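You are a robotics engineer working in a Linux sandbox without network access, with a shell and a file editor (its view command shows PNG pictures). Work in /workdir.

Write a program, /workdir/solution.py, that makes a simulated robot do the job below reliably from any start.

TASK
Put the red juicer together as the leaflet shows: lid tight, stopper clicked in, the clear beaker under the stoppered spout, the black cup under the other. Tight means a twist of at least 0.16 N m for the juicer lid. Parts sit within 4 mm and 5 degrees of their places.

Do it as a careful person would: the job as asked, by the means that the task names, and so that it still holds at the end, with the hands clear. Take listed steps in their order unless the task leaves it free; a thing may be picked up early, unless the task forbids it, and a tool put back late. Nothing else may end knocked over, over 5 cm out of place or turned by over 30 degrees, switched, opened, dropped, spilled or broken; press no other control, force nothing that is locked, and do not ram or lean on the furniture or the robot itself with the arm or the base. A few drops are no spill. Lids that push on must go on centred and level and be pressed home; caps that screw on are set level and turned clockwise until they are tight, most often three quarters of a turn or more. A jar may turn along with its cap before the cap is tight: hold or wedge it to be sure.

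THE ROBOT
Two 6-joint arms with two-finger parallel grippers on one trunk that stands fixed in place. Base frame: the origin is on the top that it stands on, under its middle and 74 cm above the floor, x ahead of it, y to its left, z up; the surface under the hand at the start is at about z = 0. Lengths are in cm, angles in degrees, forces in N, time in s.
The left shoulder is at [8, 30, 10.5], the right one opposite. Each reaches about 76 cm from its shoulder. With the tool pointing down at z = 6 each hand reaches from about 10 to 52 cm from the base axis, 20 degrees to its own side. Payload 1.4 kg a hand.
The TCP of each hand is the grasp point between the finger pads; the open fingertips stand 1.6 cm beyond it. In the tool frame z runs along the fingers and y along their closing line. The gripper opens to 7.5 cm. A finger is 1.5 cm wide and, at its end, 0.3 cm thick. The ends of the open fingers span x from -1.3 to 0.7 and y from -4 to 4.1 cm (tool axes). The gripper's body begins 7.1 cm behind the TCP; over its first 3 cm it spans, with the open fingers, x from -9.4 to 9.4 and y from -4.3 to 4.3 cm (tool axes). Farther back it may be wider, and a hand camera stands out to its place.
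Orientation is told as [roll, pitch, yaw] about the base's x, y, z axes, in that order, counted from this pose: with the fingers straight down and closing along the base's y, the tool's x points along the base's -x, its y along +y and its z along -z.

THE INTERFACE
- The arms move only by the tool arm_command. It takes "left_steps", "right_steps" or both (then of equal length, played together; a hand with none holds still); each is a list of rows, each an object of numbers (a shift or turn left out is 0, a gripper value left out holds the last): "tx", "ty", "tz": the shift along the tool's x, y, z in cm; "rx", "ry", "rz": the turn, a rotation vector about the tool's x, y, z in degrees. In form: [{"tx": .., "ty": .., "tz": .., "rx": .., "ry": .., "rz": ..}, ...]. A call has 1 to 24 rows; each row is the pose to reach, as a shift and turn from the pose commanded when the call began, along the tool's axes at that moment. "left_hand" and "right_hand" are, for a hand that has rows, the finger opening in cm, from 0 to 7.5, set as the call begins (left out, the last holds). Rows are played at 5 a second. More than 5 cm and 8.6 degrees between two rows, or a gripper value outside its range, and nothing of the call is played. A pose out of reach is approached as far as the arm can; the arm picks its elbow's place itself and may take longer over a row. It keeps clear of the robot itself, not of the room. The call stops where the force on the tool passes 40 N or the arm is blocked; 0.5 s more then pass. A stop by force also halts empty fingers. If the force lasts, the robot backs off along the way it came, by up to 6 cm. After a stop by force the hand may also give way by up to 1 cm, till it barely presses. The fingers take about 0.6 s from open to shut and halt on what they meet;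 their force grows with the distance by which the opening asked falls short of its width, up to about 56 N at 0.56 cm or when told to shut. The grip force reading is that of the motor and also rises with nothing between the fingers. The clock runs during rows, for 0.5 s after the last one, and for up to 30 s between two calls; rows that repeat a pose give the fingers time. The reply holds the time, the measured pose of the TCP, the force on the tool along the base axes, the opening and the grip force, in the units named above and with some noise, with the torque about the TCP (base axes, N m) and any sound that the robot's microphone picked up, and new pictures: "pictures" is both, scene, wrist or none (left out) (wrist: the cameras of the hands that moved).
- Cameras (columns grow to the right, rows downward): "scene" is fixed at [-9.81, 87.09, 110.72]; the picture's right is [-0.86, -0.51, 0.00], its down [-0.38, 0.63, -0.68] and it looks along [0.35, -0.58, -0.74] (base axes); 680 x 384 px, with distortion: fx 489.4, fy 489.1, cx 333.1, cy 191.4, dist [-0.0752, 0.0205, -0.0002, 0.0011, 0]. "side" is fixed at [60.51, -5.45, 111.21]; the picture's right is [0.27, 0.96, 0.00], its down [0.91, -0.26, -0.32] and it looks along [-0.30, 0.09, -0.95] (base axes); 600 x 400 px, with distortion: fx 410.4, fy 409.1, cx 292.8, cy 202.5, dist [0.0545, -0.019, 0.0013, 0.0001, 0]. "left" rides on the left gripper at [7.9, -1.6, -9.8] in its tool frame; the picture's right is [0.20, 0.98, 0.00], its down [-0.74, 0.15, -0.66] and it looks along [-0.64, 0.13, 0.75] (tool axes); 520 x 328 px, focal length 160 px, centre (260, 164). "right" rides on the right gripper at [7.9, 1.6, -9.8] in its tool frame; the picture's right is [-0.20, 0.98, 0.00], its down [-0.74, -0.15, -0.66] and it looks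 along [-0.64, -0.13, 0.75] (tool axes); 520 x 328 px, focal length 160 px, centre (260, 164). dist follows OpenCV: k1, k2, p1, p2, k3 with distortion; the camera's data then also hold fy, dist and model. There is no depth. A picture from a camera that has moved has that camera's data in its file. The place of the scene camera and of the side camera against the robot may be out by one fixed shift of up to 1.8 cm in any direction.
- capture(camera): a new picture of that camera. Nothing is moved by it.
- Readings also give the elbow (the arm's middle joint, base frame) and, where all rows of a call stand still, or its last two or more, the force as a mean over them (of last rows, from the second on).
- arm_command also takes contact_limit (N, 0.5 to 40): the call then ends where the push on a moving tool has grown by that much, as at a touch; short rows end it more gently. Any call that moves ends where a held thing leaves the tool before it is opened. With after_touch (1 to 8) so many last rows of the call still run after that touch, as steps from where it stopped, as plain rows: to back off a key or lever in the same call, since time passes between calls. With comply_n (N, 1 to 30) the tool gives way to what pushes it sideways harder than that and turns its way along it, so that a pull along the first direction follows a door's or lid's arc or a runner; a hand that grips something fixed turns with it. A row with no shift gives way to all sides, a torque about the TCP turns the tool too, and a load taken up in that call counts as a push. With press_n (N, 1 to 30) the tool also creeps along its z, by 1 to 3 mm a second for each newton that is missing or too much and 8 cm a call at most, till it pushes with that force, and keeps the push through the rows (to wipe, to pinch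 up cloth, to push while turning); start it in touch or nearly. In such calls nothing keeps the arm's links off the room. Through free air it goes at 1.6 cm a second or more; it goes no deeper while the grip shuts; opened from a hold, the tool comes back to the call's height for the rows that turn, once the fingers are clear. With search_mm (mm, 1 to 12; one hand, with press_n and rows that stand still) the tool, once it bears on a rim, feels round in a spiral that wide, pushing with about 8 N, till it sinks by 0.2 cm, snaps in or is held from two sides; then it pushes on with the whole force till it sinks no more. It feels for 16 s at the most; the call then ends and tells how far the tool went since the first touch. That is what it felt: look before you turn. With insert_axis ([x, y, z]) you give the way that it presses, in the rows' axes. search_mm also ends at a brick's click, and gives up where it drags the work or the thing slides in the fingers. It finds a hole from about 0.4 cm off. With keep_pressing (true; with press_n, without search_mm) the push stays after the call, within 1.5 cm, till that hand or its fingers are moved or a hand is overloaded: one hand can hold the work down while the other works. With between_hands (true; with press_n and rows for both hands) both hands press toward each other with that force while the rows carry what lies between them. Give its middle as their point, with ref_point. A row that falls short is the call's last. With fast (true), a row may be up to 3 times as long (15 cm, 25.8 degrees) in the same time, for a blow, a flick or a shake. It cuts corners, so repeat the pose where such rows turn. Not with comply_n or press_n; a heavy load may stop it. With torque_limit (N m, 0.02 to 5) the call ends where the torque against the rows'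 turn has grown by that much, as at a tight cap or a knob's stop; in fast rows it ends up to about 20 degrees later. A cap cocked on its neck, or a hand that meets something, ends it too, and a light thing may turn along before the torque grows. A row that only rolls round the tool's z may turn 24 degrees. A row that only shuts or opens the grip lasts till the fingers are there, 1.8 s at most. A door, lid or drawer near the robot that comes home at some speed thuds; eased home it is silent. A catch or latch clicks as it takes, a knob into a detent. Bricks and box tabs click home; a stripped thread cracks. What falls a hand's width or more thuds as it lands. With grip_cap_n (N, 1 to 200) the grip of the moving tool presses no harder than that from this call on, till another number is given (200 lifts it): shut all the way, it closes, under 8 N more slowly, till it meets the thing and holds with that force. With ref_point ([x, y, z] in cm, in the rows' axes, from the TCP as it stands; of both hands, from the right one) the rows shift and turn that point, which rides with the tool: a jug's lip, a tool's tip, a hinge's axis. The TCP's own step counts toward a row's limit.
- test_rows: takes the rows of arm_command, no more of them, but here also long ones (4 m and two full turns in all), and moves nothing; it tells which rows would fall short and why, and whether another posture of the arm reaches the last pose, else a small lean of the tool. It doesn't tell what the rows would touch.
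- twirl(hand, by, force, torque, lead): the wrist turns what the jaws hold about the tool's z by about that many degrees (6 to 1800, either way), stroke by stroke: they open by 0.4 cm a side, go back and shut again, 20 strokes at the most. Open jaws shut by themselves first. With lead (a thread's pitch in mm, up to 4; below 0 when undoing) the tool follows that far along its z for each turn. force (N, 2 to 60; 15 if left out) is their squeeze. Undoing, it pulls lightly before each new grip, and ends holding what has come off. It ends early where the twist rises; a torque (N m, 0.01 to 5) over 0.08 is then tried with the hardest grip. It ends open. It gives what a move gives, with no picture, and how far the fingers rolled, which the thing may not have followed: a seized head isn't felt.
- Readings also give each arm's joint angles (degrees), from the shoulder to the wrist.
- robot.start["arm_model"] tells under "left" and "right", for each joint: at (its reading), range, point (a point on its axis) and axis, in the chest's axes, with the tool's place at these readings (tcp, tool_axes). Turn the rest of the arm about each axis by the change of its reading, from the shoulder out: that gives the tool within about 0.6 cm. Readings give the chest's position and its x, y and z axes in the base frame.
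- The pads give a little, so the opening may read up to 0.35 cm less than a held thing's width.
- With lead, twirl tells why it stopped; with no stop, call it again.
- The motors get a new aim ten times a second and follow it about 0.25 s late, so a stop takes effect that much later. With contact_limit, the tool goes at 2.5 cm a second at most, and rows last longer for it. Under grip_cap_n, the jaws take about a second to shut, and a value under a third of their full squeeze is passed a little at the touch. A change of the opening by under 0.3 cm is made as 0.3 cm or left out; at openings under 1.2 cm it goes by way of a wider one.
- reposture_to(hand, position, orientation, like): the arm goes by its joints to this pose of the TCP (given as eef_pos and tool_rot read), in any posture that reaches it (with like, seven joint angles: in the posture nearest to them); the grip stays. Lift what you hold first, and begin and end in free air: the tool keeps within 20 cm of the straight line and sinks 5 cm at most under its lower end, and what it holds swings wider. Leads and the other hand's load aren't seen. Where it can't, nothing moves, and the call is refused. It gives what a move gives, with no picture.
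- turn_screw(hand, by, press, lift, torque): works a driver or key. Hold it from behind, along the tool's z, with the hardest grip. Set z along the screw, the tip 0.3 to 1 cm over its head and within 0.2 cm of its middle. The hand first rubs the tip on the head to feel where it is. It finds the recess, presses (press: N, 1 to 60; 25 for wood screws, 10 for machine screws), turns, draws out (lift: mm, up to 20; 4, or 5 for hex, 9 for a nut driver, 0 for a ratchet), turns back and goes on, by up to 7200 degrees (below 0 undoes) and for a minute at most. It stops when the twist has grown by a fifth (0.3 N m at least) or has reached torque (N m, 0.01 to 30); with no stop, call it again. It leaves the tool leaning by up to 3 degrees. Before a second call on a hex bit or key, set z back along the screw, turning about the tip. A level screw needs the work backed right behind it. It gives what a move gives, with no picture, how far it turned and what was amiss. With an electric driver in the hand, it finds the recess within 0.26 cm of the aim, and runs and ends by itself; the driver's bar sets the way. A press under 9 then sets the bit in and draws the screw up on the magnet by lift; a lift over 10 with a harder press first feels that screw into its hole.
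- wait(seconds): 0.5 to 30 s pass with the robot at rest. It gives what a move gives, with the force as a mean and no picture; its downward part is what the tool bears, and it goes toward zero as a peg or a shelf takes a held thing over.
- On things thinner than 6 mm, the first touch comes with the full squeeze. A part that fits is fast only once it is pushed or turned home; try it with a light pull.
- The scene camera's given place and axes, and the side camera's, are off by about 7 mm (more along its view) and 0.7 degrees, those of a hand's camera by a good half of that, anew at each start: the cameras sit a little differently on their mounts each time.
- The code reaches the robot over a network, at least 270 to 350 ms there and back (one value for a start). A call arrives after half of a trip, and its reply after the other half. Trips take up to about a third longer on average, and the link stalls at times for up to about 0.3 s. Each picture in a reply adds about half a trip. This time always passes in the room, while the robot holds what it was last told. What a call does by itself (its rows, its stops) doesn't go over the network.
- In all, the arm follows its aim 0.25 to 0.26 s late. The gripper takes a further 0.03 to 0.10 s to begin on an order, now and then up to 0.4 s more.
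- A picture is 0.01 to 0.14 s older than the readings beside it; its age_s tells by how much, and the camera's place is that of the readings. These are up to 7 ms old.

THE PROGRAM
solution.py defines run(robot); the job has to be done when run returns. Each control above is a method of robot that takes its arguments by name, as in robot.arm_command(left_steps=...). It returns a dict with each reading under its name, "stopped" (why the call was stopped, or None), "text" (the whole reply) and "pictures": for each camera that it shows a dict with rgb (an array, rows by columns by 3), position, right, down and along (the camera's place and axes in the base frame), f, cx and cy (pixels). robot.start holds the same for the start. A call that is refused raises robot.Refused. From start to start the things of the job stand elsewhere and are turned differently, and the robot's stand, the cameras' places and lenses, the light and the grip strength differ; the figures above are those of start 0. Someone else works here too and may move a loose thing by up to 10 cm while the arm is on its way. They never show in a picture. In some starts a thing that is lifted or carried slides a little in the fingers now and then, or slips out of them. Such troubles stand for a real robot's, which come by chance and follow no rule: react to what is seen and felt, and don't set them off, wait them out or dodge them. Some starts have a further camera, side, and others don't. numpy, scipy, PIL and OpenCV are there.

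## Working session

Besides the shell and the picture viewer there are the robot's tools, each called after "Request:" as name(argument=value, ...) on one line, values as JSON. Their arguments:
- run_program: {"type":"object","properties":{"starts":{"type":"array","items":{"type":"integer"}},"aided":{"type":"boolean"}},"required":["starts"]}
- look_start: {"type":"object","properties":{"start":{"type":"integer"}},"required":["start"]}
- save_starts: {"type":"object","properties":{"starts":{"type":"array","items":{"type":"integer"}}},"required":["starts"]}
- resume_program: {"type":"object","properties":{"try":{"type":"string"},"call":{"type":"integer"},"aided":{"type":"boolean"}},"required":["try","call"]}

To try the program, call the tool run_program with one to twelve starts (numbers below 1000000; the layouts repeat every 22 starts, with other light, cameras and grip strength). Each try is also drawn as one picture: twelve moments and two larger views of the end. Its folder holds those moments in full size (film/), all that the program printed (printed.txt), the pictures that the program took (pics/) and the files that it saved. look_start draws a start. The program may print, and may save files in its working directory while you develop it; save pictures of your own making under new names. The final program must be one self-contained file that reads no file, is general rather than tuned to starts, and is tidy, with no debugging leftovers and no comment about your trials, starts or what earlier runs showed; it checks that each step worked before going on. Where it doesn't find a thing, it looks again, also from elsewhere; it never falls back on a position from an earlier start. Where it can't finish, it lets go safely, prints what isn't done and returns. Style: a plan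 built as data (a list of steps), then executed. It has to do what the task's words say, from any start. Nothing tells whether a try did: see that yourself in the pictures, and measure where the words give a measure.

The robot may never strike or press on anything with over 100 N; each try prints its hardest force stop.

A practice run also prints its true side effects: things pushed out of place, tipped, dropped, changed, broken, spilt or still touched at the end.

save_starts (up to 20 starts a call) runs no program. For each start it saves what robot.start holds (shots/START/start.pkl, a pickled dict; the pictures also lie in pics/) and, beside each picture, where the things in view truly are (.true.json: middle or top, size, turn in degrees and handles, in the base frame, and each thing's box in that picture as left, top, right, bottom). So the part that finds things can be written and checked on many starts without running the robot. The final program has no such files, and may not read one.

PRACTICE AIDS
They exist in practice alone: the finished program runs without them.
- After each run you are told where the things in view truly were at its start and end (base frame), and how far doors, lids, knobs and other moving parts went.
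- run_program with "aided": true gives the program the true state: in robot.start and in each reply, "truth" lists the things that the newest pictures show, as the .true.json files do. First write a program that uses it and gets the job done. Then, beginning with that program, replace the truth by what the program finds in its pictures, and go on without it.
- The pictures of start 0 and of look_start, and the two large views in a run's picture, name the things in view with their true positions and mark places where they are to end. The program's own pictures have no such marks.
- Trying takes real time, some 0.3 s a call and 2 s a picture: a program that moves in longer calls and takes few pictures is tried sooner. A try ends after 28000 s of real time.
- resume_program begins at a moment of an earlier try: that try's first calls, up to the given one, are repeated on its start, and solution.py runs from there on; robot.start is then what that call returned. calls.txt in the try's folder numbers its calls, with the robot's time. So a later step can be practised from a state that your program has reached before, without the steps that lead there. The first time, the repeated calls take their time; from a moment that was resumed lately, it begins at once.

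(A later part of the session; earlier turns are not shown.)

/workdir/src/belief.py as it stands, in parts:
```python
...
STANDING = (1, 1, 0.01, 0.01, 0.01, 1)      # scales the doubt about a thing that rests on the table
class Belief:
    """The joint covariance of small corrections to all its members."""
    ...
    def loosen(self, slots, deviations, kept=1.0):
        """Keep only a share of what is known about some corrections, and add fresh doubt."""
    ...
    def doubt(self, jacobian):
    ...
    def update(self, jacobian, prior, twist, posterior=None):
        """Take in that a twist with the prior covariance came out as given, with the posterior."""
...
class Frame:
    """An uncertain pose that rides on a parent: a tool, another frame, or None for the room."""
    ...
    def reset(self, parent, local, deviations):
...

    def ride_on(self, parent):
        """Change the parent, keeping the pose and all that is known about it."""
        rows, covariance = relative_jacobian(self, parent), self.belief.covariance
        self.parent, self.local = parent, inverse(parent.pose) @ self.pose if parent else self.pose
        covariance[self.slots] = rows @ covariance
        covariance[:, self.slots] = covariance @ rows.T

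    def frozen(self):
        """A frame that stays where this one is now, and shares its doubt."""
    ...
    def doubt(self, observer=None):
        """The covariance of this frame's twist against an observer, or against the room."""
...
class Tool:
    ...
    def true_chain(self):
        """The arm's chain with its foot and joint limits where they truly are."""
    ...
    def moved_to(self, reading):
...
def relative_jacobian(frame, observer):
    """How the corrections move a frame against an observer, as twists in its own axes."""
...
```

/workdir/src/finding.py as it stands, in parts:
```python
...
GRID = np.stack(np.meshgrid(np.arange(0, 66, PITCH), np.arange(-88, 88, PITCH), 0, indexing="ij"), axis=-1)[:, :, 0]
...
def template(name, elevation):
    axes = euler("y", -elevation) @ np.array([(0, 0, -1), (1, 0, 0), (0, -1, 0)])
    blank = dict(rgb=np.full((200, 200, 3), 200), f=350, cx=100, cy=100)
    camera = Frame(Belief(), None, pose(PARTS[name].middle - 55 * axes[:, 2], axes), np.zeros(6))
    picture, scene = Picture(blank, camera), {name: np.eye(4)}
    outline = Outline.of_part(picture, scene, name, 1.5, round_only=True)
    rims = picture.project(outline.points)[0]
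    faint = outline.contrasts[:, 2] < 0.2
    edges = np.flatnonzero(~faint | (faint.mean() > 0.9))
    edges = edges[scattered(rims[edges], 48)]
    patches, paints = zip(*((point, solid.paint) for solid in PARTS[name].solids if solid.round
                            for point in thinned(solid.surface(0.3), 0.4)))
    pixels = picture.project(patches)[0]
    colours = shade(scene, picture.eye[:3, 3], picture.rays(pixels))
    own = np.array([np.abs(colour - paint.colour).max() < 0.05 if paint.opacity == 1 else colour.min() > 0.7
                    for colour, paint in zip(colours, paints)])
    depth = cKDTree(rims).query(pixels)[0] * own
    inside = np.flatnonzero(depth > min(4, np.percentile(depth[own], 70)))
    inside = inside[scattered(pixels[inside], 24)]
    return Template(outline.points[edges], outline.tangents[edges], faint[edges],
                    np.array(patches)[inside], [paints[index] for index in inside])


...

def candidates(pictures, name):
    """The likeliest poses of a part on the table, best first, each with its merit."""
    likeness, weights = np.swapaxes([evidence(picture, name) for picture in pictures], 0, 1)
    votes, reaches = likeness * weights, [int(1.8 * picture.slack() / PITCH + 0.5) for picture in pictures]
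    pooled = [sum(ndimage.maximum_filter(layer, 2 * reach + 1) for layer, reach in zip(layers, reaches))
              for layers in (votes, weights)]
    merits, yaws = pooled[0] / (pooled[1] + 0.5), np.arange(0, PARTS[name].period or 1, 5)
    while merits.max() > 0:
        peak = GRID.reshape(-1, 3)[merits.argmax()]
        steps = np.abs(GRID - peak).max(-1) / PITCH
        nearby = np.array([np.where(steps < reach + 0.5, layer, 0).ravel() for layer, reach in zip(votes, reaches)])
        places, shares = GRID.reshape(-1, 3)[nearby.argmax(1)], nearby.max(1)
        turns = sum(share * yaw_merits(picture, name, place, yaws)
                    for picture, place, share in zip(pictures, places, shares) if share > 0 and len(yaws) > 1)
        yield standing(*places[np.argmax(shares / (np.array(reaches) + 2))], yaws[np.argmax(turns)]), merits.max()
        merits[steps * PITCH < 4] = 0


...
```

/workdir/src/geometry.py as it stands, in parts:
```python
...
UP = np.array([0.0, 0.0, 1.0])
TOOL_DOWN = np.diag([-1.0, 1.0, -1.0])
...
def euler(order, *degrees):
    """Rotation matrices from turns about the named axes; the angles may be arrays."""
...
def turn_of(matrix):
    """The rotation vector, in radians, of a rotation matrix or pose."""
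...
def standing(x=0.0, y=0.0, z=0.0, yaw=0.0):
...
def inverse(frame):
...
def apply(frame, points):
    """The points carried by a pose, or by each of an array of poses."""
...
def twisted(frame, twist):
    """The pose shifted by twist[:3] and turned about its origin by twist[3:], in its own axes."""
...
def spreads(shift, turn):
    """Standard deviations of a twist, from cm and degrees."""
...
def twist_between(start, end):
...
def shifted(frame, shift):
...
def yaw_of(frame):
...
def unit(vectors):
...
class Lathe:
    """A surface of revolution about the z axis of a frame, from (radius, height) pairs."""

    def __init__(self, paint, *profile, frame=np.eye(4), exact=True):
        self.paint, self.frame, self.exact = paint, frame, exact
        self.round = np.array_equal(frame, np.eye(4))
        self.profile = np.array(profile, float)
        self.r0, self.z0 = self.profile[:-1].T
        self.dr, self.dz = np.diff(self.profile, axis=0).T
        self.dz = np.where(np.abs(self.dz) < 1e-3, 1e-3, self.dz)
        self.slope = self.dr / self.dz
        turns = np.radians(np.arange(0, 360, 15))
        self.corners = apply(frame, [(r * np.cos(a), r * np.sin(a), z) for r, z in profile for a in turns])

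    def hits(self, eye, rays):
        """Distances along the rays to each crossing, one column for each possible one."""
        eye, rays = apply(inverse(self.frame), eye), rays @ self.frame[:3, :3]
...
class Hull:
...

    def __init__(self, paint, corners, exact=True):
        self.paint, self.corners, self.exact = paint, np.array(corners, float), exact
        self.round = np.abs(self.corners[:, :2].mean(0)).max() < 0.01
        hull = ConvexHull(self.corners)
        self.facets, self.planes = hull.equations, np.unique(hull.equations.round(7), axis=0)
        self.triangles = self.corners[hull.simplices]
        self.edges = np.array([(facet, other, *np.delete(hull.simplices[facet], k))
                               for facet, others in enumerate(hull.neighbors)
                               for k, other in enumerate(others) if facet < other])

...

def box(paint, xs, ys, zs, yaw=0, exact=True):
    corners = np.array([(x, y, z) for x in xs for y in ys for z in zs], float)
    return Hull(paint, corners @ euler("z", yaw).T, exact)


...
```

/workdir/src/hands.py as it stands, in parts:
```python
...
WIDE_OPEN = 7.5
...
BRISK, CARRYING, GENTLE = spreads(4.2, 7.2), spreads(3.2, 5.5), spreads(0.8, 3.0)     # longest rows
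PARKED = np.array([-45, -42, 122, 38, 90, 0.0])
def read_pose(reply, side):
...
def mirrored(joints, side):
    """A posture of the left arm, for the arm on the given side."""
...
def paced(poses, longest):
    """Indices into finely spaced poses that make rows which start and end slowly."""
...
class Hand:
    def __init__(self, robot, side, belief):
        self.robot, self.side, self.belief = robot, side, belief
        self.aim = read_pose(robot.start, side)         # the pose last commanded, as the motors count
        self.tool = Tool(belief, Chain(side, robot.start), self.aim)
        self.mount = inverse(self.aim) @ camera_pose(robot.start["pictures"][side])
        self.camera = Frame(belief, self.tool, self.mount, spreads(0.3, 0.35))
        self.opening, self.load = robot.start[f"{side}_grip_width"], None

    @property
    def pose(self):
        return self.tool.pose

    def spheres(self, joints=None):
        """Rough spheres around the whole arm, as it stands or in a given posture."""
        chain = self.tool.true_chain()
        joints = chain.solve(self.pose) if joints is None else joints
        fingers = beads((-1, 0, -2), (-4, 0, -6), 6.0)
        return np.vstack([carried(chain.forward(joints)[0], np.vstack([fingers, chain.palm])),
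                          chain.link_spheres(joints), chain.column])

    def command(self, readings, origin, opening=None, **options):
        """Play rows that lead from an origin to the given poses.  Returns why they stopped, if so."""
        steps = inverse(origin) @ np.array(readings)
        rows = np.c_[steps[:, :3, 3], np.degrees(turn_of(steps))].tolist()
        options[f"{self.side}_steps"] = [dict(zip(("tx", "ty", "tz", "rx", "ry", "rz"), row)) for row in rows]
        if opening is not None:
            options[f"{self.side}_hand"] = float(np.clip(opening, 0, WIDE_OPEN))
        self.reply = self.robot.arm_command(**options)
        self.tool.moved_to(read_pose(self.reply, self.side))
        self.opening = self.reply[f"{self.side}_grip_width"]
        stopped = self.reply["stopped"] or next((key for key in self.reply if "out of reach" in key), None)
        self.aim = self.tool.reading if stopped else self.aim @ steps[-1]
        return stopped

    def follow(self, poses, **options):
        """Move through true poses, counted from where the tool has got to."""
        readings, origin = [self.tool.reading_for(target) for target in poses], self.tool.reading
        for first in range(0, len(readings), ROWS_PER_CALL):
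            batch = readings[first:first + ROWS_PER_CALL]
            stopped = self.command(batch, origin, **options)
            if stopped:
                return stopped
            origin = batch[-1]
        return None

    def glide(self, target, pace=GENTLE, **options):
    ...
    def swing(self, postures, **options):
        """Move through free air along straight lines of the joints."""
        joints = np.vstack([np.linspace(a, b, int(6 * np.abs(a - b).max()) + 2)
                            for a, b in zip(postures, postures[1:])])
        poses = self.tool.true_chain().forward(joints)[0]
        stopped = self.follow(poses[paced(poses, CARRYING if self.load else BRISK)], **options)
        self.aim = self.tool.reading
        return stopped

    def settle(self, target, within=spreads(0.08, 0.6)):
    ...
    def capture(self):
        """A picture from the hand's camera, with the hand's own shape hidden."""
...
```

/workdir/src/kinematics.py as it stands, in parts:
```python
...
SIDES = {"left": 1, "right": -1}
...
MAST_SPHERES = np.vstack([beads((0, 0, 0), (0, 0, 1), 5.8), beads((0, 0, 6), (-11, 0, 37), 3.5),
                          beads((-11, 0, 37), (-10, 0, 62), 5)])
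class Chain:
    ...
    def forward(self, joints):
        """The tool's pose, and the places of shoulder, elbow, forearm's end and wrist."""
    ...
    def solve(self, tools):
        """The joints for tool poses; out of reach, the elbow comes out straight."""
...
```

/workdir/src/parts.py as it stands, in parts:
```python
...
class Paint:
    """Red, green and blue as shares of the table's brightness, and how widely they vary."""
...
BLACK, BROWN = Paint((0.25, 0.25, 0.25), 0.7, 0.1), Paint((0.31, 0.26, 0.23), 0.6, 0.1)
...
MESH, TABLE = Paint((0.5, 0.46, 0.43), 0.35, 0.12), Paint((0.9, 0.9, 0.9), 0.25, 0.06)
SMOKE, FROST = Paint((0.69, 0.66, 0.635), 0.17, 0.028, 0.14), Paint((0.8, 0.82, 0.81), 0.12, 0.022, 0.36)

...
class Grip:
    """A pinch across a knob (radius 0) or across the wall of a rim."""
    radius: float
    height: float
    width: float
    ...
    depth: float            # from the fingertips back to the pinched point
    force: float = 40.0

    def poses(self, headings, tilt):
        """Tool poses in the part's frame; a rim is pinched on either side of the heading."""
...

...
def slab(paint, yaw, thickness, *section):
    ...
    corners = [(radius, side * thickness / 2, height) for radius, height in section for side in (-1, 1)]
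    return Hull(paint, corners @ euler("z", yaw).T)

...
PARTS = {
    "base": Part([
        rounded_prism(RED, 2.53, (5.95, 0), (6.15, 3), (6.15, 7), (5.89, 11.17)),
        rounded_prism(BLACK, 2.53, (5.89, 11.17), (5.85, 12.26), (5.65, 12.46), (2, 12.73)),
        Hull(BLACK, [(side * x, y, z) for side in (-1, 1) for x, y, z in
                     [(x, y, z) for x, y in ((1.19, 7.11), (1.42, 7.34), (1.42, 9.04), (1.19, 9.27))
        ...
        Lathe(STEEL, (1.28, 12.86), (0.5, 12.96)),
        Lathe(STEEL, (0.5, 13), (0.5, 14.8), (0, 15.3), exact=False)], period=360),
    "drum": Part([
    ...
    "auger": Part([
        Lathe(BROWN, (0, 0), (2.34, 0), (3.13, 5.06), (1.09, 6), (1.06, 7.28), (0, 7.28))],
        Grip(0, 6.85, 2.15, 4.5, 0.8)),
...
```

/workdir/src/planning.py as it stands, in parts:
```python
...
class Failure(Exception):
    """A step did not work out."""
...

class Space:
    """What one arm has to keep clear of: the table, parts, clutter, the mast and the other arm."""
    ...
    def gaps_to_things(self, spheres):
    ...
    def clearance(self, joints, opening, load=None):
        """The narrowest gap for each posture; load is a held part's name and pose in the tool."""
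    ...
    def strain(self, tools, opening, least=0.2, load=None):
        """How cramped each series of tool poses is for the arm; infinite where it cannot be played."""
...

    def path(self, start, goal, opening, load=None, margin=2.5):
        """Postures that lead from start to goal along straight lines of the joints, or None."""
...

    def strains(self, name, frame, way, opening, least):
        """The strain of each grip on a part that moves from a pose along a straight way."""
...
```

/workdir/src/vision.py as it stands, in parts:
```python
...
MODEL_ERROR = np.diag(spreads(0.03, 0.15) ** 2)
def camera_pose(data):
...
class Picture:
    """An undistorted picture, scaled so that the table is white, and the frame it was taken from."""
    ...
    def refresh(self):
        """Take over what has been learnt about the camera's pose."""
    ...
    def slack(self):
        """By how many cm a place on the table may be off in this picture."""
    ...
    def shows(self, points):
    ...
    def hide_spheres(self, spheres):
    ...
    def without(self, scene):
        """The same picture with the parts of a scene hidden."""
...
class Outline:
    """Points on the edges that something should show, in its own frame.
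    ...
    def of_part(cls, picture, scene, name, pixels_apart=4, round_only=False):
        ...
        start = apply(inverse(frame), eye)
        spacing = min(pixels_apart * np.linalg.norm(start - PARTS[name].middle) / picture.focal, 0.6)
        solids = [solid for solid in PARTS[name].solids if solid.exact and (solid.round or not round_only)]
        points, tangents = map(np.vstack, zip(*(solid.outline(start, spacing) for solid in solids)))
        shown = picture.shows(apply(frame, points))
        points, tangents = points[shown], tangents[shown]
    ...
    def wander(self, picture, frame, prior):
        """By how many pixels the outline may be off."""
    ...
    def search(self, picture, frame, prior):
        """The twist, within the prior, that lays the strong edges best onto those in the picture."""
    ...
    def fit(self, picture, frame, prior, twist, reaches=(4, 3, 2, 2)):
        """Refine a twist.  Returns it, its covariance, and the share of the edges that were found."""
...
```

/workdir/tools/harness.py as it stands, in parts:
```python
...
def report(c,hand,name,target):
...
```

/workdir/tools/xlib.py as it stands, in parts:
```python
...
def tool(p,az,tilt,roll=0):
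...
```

View /workdir/view/a.png

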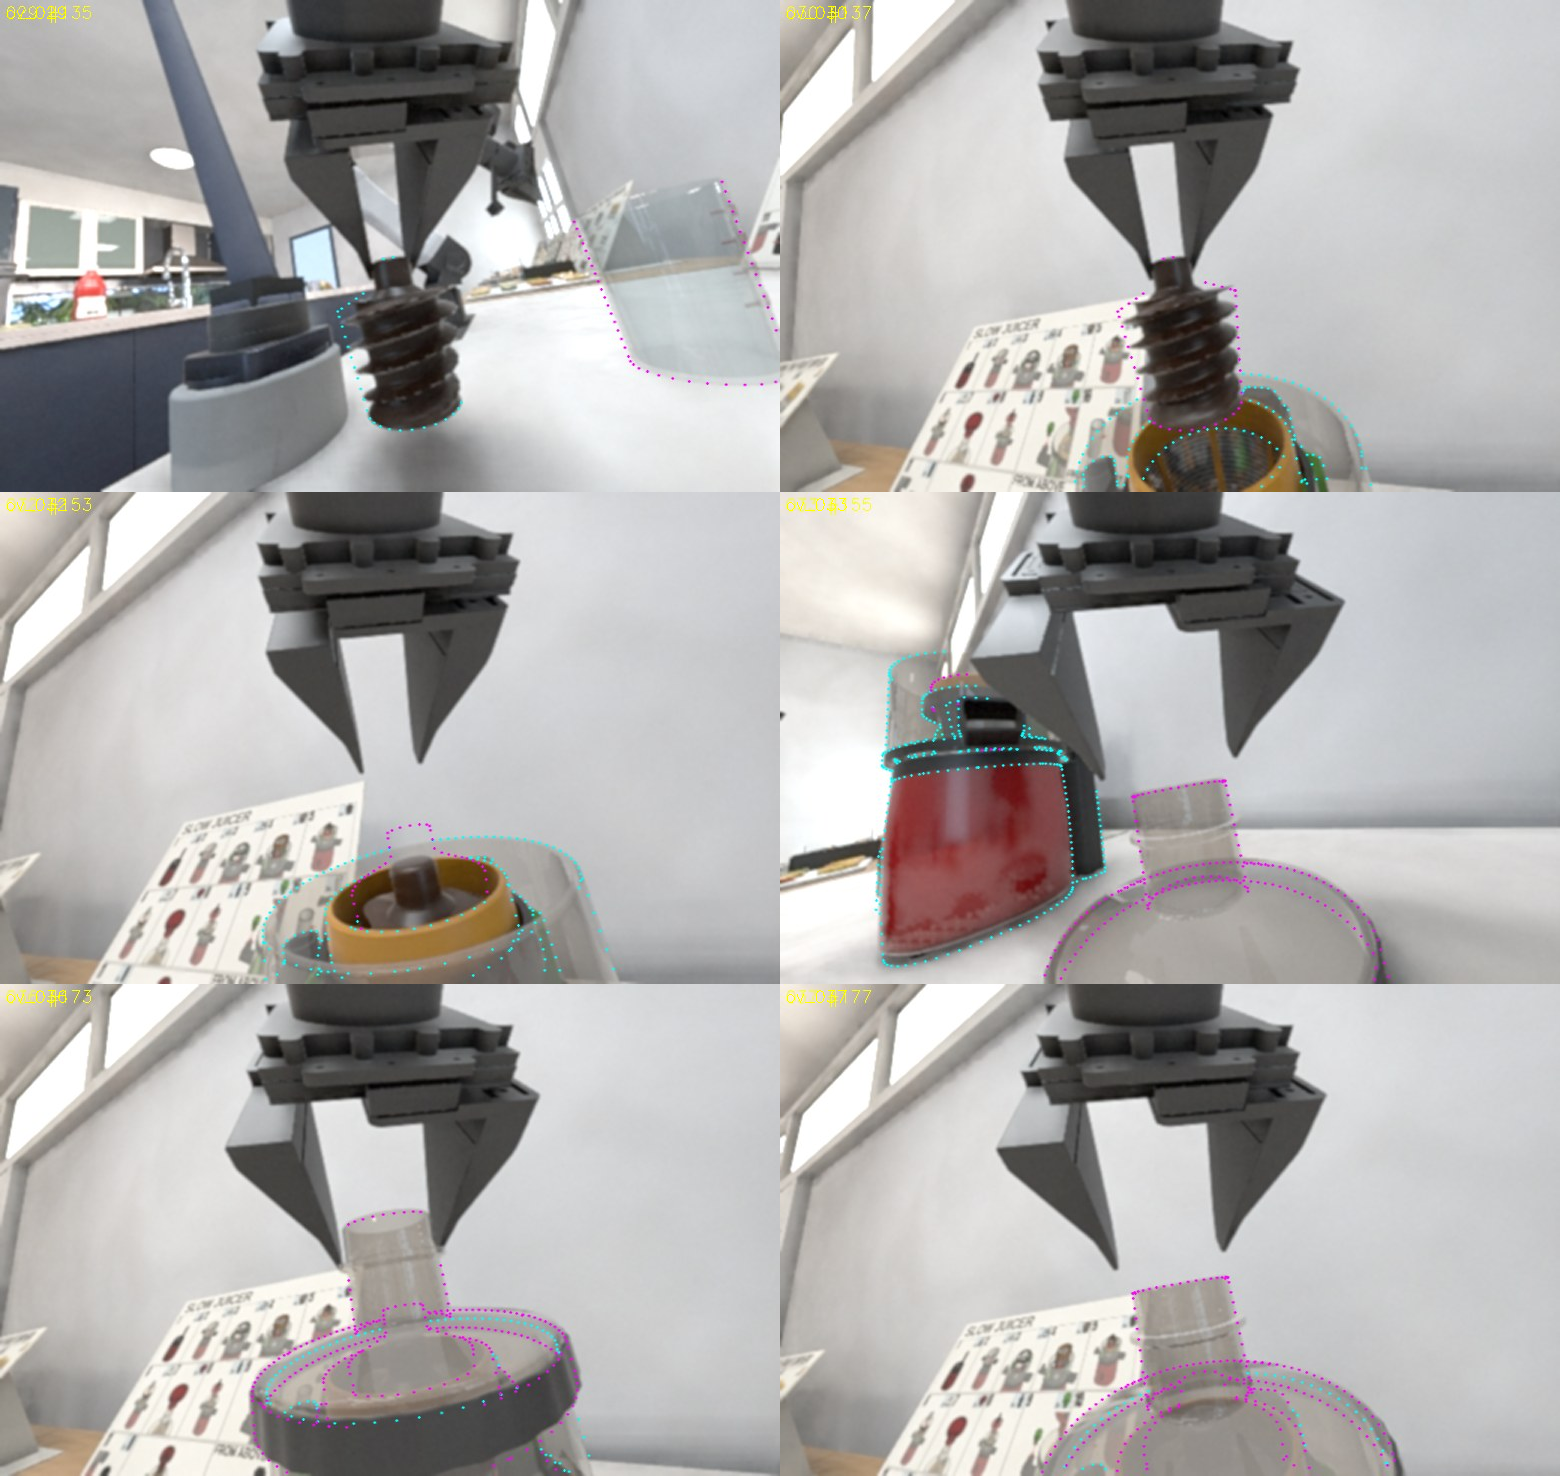

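```bash
cd /workdir; df -h . | tail -1; python - <<'E'
import re
s=open('src/geometry.py').read()
s=s.replace('''    """A surface of revolution about the z axis of a frame, from (radius, height) pairs."""

    def __init__(self, paint, *profile, frame=np.eye(4), exact=True):
        self.paint, self.frame, self.exact = paint, frame, exact
''','''    """A surface of revolution about the z axis of a frame, from (radius, height) pairs.

    rough is how far the true edges may lie from its own.
    """

    def __init__(self, paint, *profile, frame=np.eye(4), rough=0.0):
        self.paint, self.frame, self.rough = paint, frame, rough
''').replace('''    def __init__(self, paint, corners, exact=True):
        self.paint, self.corners, self.exact = paint, np.array(corners, float), exact
''','''    def __init__(self, paint, corners):
        self.paint, self.corners, self.rough = paint, np.array(corners, float), 0.0
''').replace("def box(paint, xs, ys, zs, yaw=0, exact=True):","def box(paint, xs, ys, zs, yaw=0):").replace('''euler("z", yaw).T, exact)''','''euler("z", yaw).T)''')
open('src/geometry.py','w').write(s)
s=open('src/parts.py').read()
s=s.replace("exact=False","rough=1")
s=s.replace('''        Lathe(BROWN, (0, 0), (2.34, 0), (3.13, 5.06), (1.09, 6), (1.06, 7.28), (0, 7.28))],''','''        Lathe(BROWN, (0, 0), (2.34, 0), (2.36, 0.45)),
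        Lathe(BROWN, (2.36, 0.45), (3.13, 5.06), (1.09, 6), rough=0.2),
        Lathe(BROWN, (1.09, 6), (1.06, 7.28), (0, 7.28))],''')
s=s.replace('''        Lathe(SMOKE, (6.7, 0), (6.7, 1.25), (2.49, 2), rough=1),
        Lathe(SMOKE, (2.49, 2), (2.49, 7.41)),''','''        Lathe(HAZE, (6.7, 0), (6.7, 1.25), (2.49, 2), rough=1),
        Lathe(HAZE, (2.49, 2), (2.49, 7.41)),''')
s=s.replace('''SMOKE, FROST = Paint((0.69, 0.66, 0.635), 0.17, 0.028, 0.14), Paint((0.8, 0.82, 0.81), 0.12, 0.022, 0.36)''','''SMOKE, HAZE = (Paint((0.69, 0.66, 0.635), 0.17, 0.028, opacity) for opacity in (0.14, 0.45))
FROST = Paint((0.8, 0.82, 0.81), 0.12, 0.022, 0.36)''')
s=s.replace("force: float = 40.0","force: float = 200.0").replace(", 200)",")")
open('src/parts.py','w').write(s)
s=open('src/finding.py').read()
s=s.replace("else colour.min() > 0.7\n","else colour.min() > 0.62\n")
open('src/finding.py','w').write(s)
s=open('src/vision.py').read()
s=s.replace('''        spacing = min(pixels_apart * np.linalg.norm(start - PARTS[name].middle) / picture.focal, 0.6)
        solids = [solid for solid in PARTS[name].solids if solid.exact and (solid.round or not round_only)]
        points, tangents = map(np.vstack, zip(*(solid.outline(start, spacing) for solid in solids)))
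''','''        pixel = np.linalg.norm(start - PARTS[name].middle) / picture.focal
        solids = [solid for solid in PARTS[name].solids if solid.rough < 1.3 * pixel and (solid.round or not round_only)]
        points, tangents = map(np.vstack, zip(*(solid.outline(start, min(pixels_apart * pixel, 0.6)) for solid in solids)))
''')
open('src/vision.py','w').write(s)

s=open('src/planning.py').read()
a=s.index('    def path(');b=s.index('    def strains(')
s=s[:a]+'''    def path(self, start, goal, opening, load=None):
        """Postures that lead from start to goal along straight lines of the joints, or None."""
        ends = np.array([start, goal])
        tools, rooms = self.chain.forward(ends)[0], self.clearance(ends, opening, load)
        leeway = min(3, self.chain.leeway(ends).min() - 1)

        def free(postures):
            away = cdist(self.chain.forward(postures)[0][:, :3, 3], tools[:, :3, 3])
            needed = np.minimum(margin, (rooms - 0.25 + 0.15 * away).min(1))
            return (self.clearance(postures, opening, load) > needed) & (self.chain.leeway(postures) > leeway)

        def passable(a, b):
            postures = np.linspace(a, b, int(np.abs(a - b).max() / 2) + 9)[1:-1]
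            return all(free(postures[first::7]).all() for first in (3, 0, 6, 1, 5, 2, 4))

        drawn = [shifted(tools @ pose(-back * UP), rise * UP) for back, rise in ((0, 5), (0, 12), (0, 20), (6, 1), (6, 8))]
        folded = [ends + (0, -lift, bend, 0, 0, 0) for lift, bend in ((12, 0), (25, 0), (25, 15), (40, 15))]
        plain = np.vstack([*self.chain.solve(np.array(drawn)), *folded])
        random = np.random.default_rng(0)
        spread = random.normal(size=(300, 6)) * (25, 25, 25, 25, 15, 25) * random.uniform(0.2, 1.3, (300, 1))
        wild = np.vstack([plain, start + np.clip(random.uniform(-0.3, 1.3, (300, 1)), 0, 1) * (goal - start) + spread])
        for nodes, margin in ((plain, 2.9), (plain, 1.7), (wild, 1.7), (wild, 0.8)):
            route = shortest_route(np.vstack([ends, nodes[free(nodes)]]), passable)
            if route is not None:
                return route
        return None

'''+s[b:]
s=s.replace('''class Space:''','''def shortest_route(nodes, passable):
    """The nodes that lead from the first one to the second; legs are only tried when they are needed."""
    lengths, tried = cdist(nodes, nodes) ** 1.1 + 30, {}
    while len(tried) < 400:
        before, route = dijkstra(lengths, indices=1, return_predecessors=True)[1], [0]
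        if before[0] < 0:
            break
        while route[-1] != 1:
            route.append(before[route[-1]])
        for a, b in zip(route, route[1:]):
            if not tried.get((a, b)) and not tried.setdefault((a, b), passable(nodes[a], nodes[b])):
                lengths[a, b] = lengths[b, a] = 0
                break
        else:
            return nodes[route]
    return None


class Space:''')
open('src/planning.py','w').write(s)

s=open('src/hands.py').read()
s=s.replace('''        self.opening, self.load = robot.start[f"{side}_grip_width"], None
''','''        self.opening, self.twist, self.sounds = robot.start[f"{side}_grip_width"], 0.0, ""
        self.load = None                                # the name of the part that it carries
''')
a=s.index('    def command(');b=s.index('    def follow(')
s=s[:a]+'''    def command(self, readings, origin, opening=None, **options):
        """Play rows that lead from an origin to the given poses.  Returns whether they were cut short."""
        steps = inverse(origin) @ np.array(readings)
        rows = np.c_[steps[:, :3, 3], np.degrees(turn_of(steps))].tolist()
        options[f"{self.side}_steps"] = [dict(zip(("tx", "ty", "tz", "rx", "ry", "rz"), row)) for row in rows]
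        if opening is not None:
            options[f"{self.side}_hand"] = float(np.clip(opening, 0, WIDE_OPEN))
        try:
            reply = self.robot.arm_command(**options)
        except self.robot.Refused as refusal:
            raise Failure(f"a move of the {self.side} hand was refused ({refusal})") from refusal
        self.tool.moved_to(read_pose(reply, self.side))
        self.opening, self.twist = reply[f"{self.side}_grip_width"], reply[f"{self.side}_moment"][2]
        self.sounds += str(reply.get("heard") or "")
        stopped = reply["stopped"] or ""
        short = bool(stopped) or any("out of reach" in key for key in reply)
        self.aim = self.tool.reading if short else self.aim @ steps[-1]
        if "left the tool" in stopped:
            name, self.load = self.load or "grip", None
            raise Failure(f"the {self.side} hand lost the {name}")
        if stopped and "torque" not in stopped:
            raise Failure(stopped)
        return short

'''+s[b:]
s=s.replace('''            stopped = self.command(batch, origin, **options)
            if stopped:
                return stopped
            origin = batch[-1]
        return None
''','''            if self.command(batch, origin, **options):
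                return True
            origin = batch[-1]
        return False
''').replace('''        stopped = self.follow(poses[paced(poses, CARRYING if self.load else BRISK)], **options)
        self.aim = self.tool.reading
        return stopped
''','''        self.follow(poses[paced(poses, CARRYING if self.load else BRISK)], **options)
        self.aim = self.tool.reading
''')
s=s.replace('''    def spheres(self, joints=None):''','''    @property
    def joints(self):
        return self.tool.true_chain().solve(self.pose)

    def spheres(self, joints=None):''').replace("joints = chain.solve(self.pose) if joints is None else joints","joints = self.joints if joints is None else joints")
open('src/hands.py','w').write(s)
E
cat > src/cell.py <<'E'
from itertools import islice
from hands import *
# --- cut ---

# ----------------------------------------------------------------------------------------
# The work cell: both hands, the cameras, and what is known of the parts and of the clutter.
# ----------------------------------------------------------------------------------------

PLAUSIBLE = 0.2                     # likeness from which a place is worth a closer look
CONFIRMED = 0.5                     # share of a part's expected edges that proves it to be there
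MISSING = 0.35                      # share under which it may have gone
VANTAGES = np.array([standing(yaw=heading) @ pose(axes=euler("y", -tilt) @ TOOL_DOWN @ euler("z", roll)) @ pose((1, 0, -back))
                     for heading in range(0, 360, 20) for tilt in (20, 35, 50, 65)
                     for roll in (-90, 0, 90) for back in (13, 22)])


class Cell:
    def __init__(self, robot):
        self.robot, self.belief = robot, Belief()
        self.hands = [Hand(robot, side, self.belief) for side in SIDES]
        self.cameras = {name: Frame(self.belief, None, camera_pose(data), spreads(1.2, 0.7))
                        for name, data in robot.start["pictures"].items() if name not in SIDES}
        self.things, self.clutter = {}, cKDTree(np.empty((0, 3)))

    def other(self, hand):
        return self.hands[hand is self.hands[0]]

    def pose_of(self, name):
        """A part's pose; None stands for the table."""
        return self.things[name].pose if name else np.eye(4)

    def scene(self, *without):
        """The poses of the parts, less the named ones and those that ride on them."""
        gone = [self.things[name] for name in without if name in self.things]
        return {name: thing.pose for name, thing in self.things.items() if not thing.rides_on(gone)}

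    def loose(self):
        """The parts that stand on the table."""
        return [name for name, thing in self.things.items() if thing.parent is None]

    def put(self, name, on, frame, deviations):
        """Take a part to have this pose in the room, and to rest on another one or on the table."""
        parent, local = self.things.get(on), inverse(self.pose_of(on)) @ frame
        if not parent:
            local, deviations = standing(*frame[:2, 3], 0, yaw_of(frame)), deviations * STANDING
        if name in self.things:
            self.things[name].reset(parent, local, deviations)
        else:
            self.things[name] = Frame(self.belief, parent, local, deviations)

    # -- seeing ---------------------------------------------------------------------------

    def hide_robot(self, picture, holder=None):
        picture.hide_spheres(np.vstack([MAST_SPHERES] + [
            hand.tool.chain.column if hand is holder else hand.spheres() for hand in self.hands]))
        return picture

    def hand_picture(self, hand, lasting=False):
        """A picture from a hand's camera; a lasting one can still be used once the hand has moved."""
        picture = self.hide_robot(hand.capture(), hand)
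        if lasting:
            picture.camera = hand.camera.frozen()
        return picture

    def fixed_pictures(self, reply=None):
        """A picture from each fixed camera: a new one, or the one in a reply."""
        return [self.hide_robot(Picture((reply or self.robot.capture(camera=name))["pictures"][name], camera))
                for name, camera in self.cameras.items()]

    def track(self, picture, name):
        """Refine a part's pose from a picture.  Returns how well it shows there; None if out of sight."""
        picture.refresh()
        thing, scene = self.things[name], self.scene()
        outline = Outline.of_part(picture, scene, name)
        if outline.weights.sum() < 6:
            return None
        jacobian = relative_jacobian(thing, picture.camera)
        prior, twist = self.belief.doubt(jacobian) + MODEL_ERROR, np.zeros(6)
        if outline.wander(picture, thing.pose, prior) > 1.5:
            twist = outline.search(picture, thing.pose, prior)
            outline = Outline.of_part(picture, {**scene, name: twisted(thing.pose, twist)}, name)
            if outline.weights.sum() < 6:
                return 0.0
        twist, posterior, agreement = outline.fit(picture, thing.pose, prior, twist)
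        if agreement > CONFIRMED and twist @ np.linalg.solve(prior, twist) < 40:
            self.belief.update(jacobian, prior, twist, posterior)
            return agreement
        return min(agreement, CONFIRMED)

    def confirms(self, picture, name):
        return (self.track(picture, name) or 0) > CONFIRMED

    def study(self, picture, within=45):
        """Track the parts near a camera, those that look largest first; returns how well each shows."""
        distances = {name: np.linalg.norm(apply(frame, PARTS[name].middle) - picture.eye[:3, 3])
                     for name, frame in self.scene().items()}
        names = sorted(distances, key=lambda name: distances[name] / PARTS[name].span)
        agreements = {name: self.track(picture, name) for name in names if distances[name] < within}
        return {name: agreement for name, agreement in agreements.items() if agreement is not None}

    def look(self, hand, name=None):
        """Look with a hand's camera; returns the parts that it confirms.  A named one is searched for."""
        picture = self.hand_picture(hand)
        seen = {part for part, agreement in self.study(picture).items() if agreement > CONFIRMED}
        if name and name not in seen:
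            self.things[name].loosen(spreads(0.6, 5))
            if self.confirms(picture, name):
                seen.add(name)
        return seen

    def find(self, name, pictures):
        """Search the table for a part, and confirm it by its outline.  Returns whether it was found."""
        known = self.pose_of(name) if name in self.things else None
        rests = [picture.without(self.scene(name)) for picture in pictures]
        pictures = sorted(pictures, key=Picture.slack)
        for frame, merit in islice(candidates(rests, name, known), 3):
            if merit < PLAUSIBLE:
                break
            self.put(name, None, frame, spreads(pictures[0].slack() + 0.8, 6))
            agreements = [self.track(picture, name) for picture in pictures]
            agreements = [agreement for agreement in agreements if agreement is not None]
            if agreements and np.percentile(agreements, 75) > CONFIRMED:
                return True
        if known is None:
            self.things.pop(name, None)
        else:
            self.put(name, None, known, spreads(0.3, 2))
        return False

    def review(self):
        """Check the table with the fixed cameras, and follow up the parts that have been moved."""
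        pictures = self.fixed_pictures()
        reports = [self.study(picture, np.inf) for picture in pictures]
        for name in self.loose():
            if max((report[name] for report in reports if name in report), default=1) < MISSING:
                self.find(name, pictures)

    def views(self, point, count=3):
        """Yield new pictures of a point, each time from another side."""
        sights = []
        for _ in range(count):
            options = [(*self.vantage(hand, point, sights), hand) for hand in self.hands if not hand.load]
            cost, target, hand = min(options, key=lambda option: option[0])
            if np.isinf(cost):
                return
            if not self.other(hand).load:
                self.park(self.other(hand))
            self.travel(hand, target, WIDE_OPEN)
            sights.append(unit(hand.camera.pose[:3, 3] - point))
            yield [self.hand_picture(hand, lasting=True), *self.fixed_pictures()]

    def vantage(self, hand, point, sights):
        """The cost and the pose of a hand's best view of a point, away from the sights tried before."""
        space, tools = self.space(hand, parked=not self.other(hand).load), shifted(VANTAGES, point)
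        tools = tools[tools[:, 2, 3] > 16]
        eyes = apply(tools, hand.mount[None, :3, 3])[:, 0]
        line = np.linspace(point + 8 * unit(eyes - point), eyes, 8, axis=1)
        blocked = space.gaps_to_things(np.insert(line, 3, 1.0, axis=-1)).min(1) < 0
        repeated = np.max([unit(eyes - point) @ sight for sight in sights] + [0 * blocked + 0.5], axis=0)
        cost = (space.strain(tools[:, None], WIDE_OPEN, 2) + 8 * np.abs(unit(eyes - point)[:, 2] - 0.65)
                + np.linalg.norm(eyes - point, axis=1) / 8 + 10 * blocked + 20 * repeated)
        return cost.min(), tools[cost.argmin()]

    def locate(self, name):
        """Find a part that is not where it was thought to be."""
        place, pictures = self.pose_of(name)[:3, 3] * (1, 1, 0), []
        for fresh in self.views(place + PARTS[name].middle):
            for picture in fresh:
                self.study(picture)
            pictures = [picture for picture in pictures if picture.camera not in self.cameras.values()] + fresh
            if self.find(name, pictures):
                return
        raise Failure(f"the {name} is not to be found standing on the table")

    # -- moving ---------------------------------------------------------------------------

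    def space(self, hand, scene=None, parked=False):
        """The room for one hand, with the other one where it is or parked."""
        other = self.other(hand)
        spheres = other.spheres(mirrored(PARKED, other.side) if parked else None)
        return Space(hand.tool.true_chain(), self.scene() if scene is None else scene, self.clutter, spheres)

    def travel(self, hand, target, opening=None):
        """Take the hand through free air to a pose."""
        for _ in range(3):
            space = self.space(hand, self.scene(hand.load))
            load = hand.load and (hand.load, self.things[hand.load].local)
            postures = space.path(hand.joints, space.chain.solve(target), max(hand.opening, opening or 0), load)
            if postures is None:
                break
            hand.swing(postures, opening=opening)
            if (np.abs(twist_between(hand.pose, target)) < spreads(2.5, 10)).all():
                return
        raise Failure(f"the {hand.side} hand has no free way")

    def park(self, hand):
        target = hand.tool.true_chain().forward(mirrored(PARKED, hand.side))[0]
        if np.linalg.norm(target[:3, 3] - hand.pose[:3, 3]) > 4:
            self.travel(hand, target)
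E
python - <<'E'
s=open('/workdir/src/belief.py').read()
s=s.replace('''    def ride_on(self, parent):''','''    def loosen(self, deviations):
        """Allow for a small move; a thing on the table stays upright on it."""
        self.belief.loosen(self.slots, deviations * (1 if self.parent else STANDING))

    def rides_on(self, frames):
        return self in frames or (isinstance(self.parent, Frame) and self.parent.rides_on(frames))

    def ride_on(self, parent):''')
open('/workdir/src/belief.py','w').write(s)
s=open('/workdir/src/finding.py').read()
s=s.replace('''def candidates(pictures, name):
    """The likeliest poses of a part on the table, best first, each with its merit."""''','''def candidates(pictures, name, last_seen=None):
    """Yield the likeliest poses of a part on the table, best first, each with its merit."""''')
s=s.replace('''    while merits.max() > 0:''','''    if last_seen is not None:
        merits *= np.interp(np.linalg.norm(GRID - last_seen[:3, 3] * (1, 1, 0), axis=-1), (12, 35), (1, 0.5))
    while merits.max() > 0:''')
open('/workdir/src/finding.py','w').write(s)
E
```

```text
/dev/vda        252G  4.5G   77G   6% /
```

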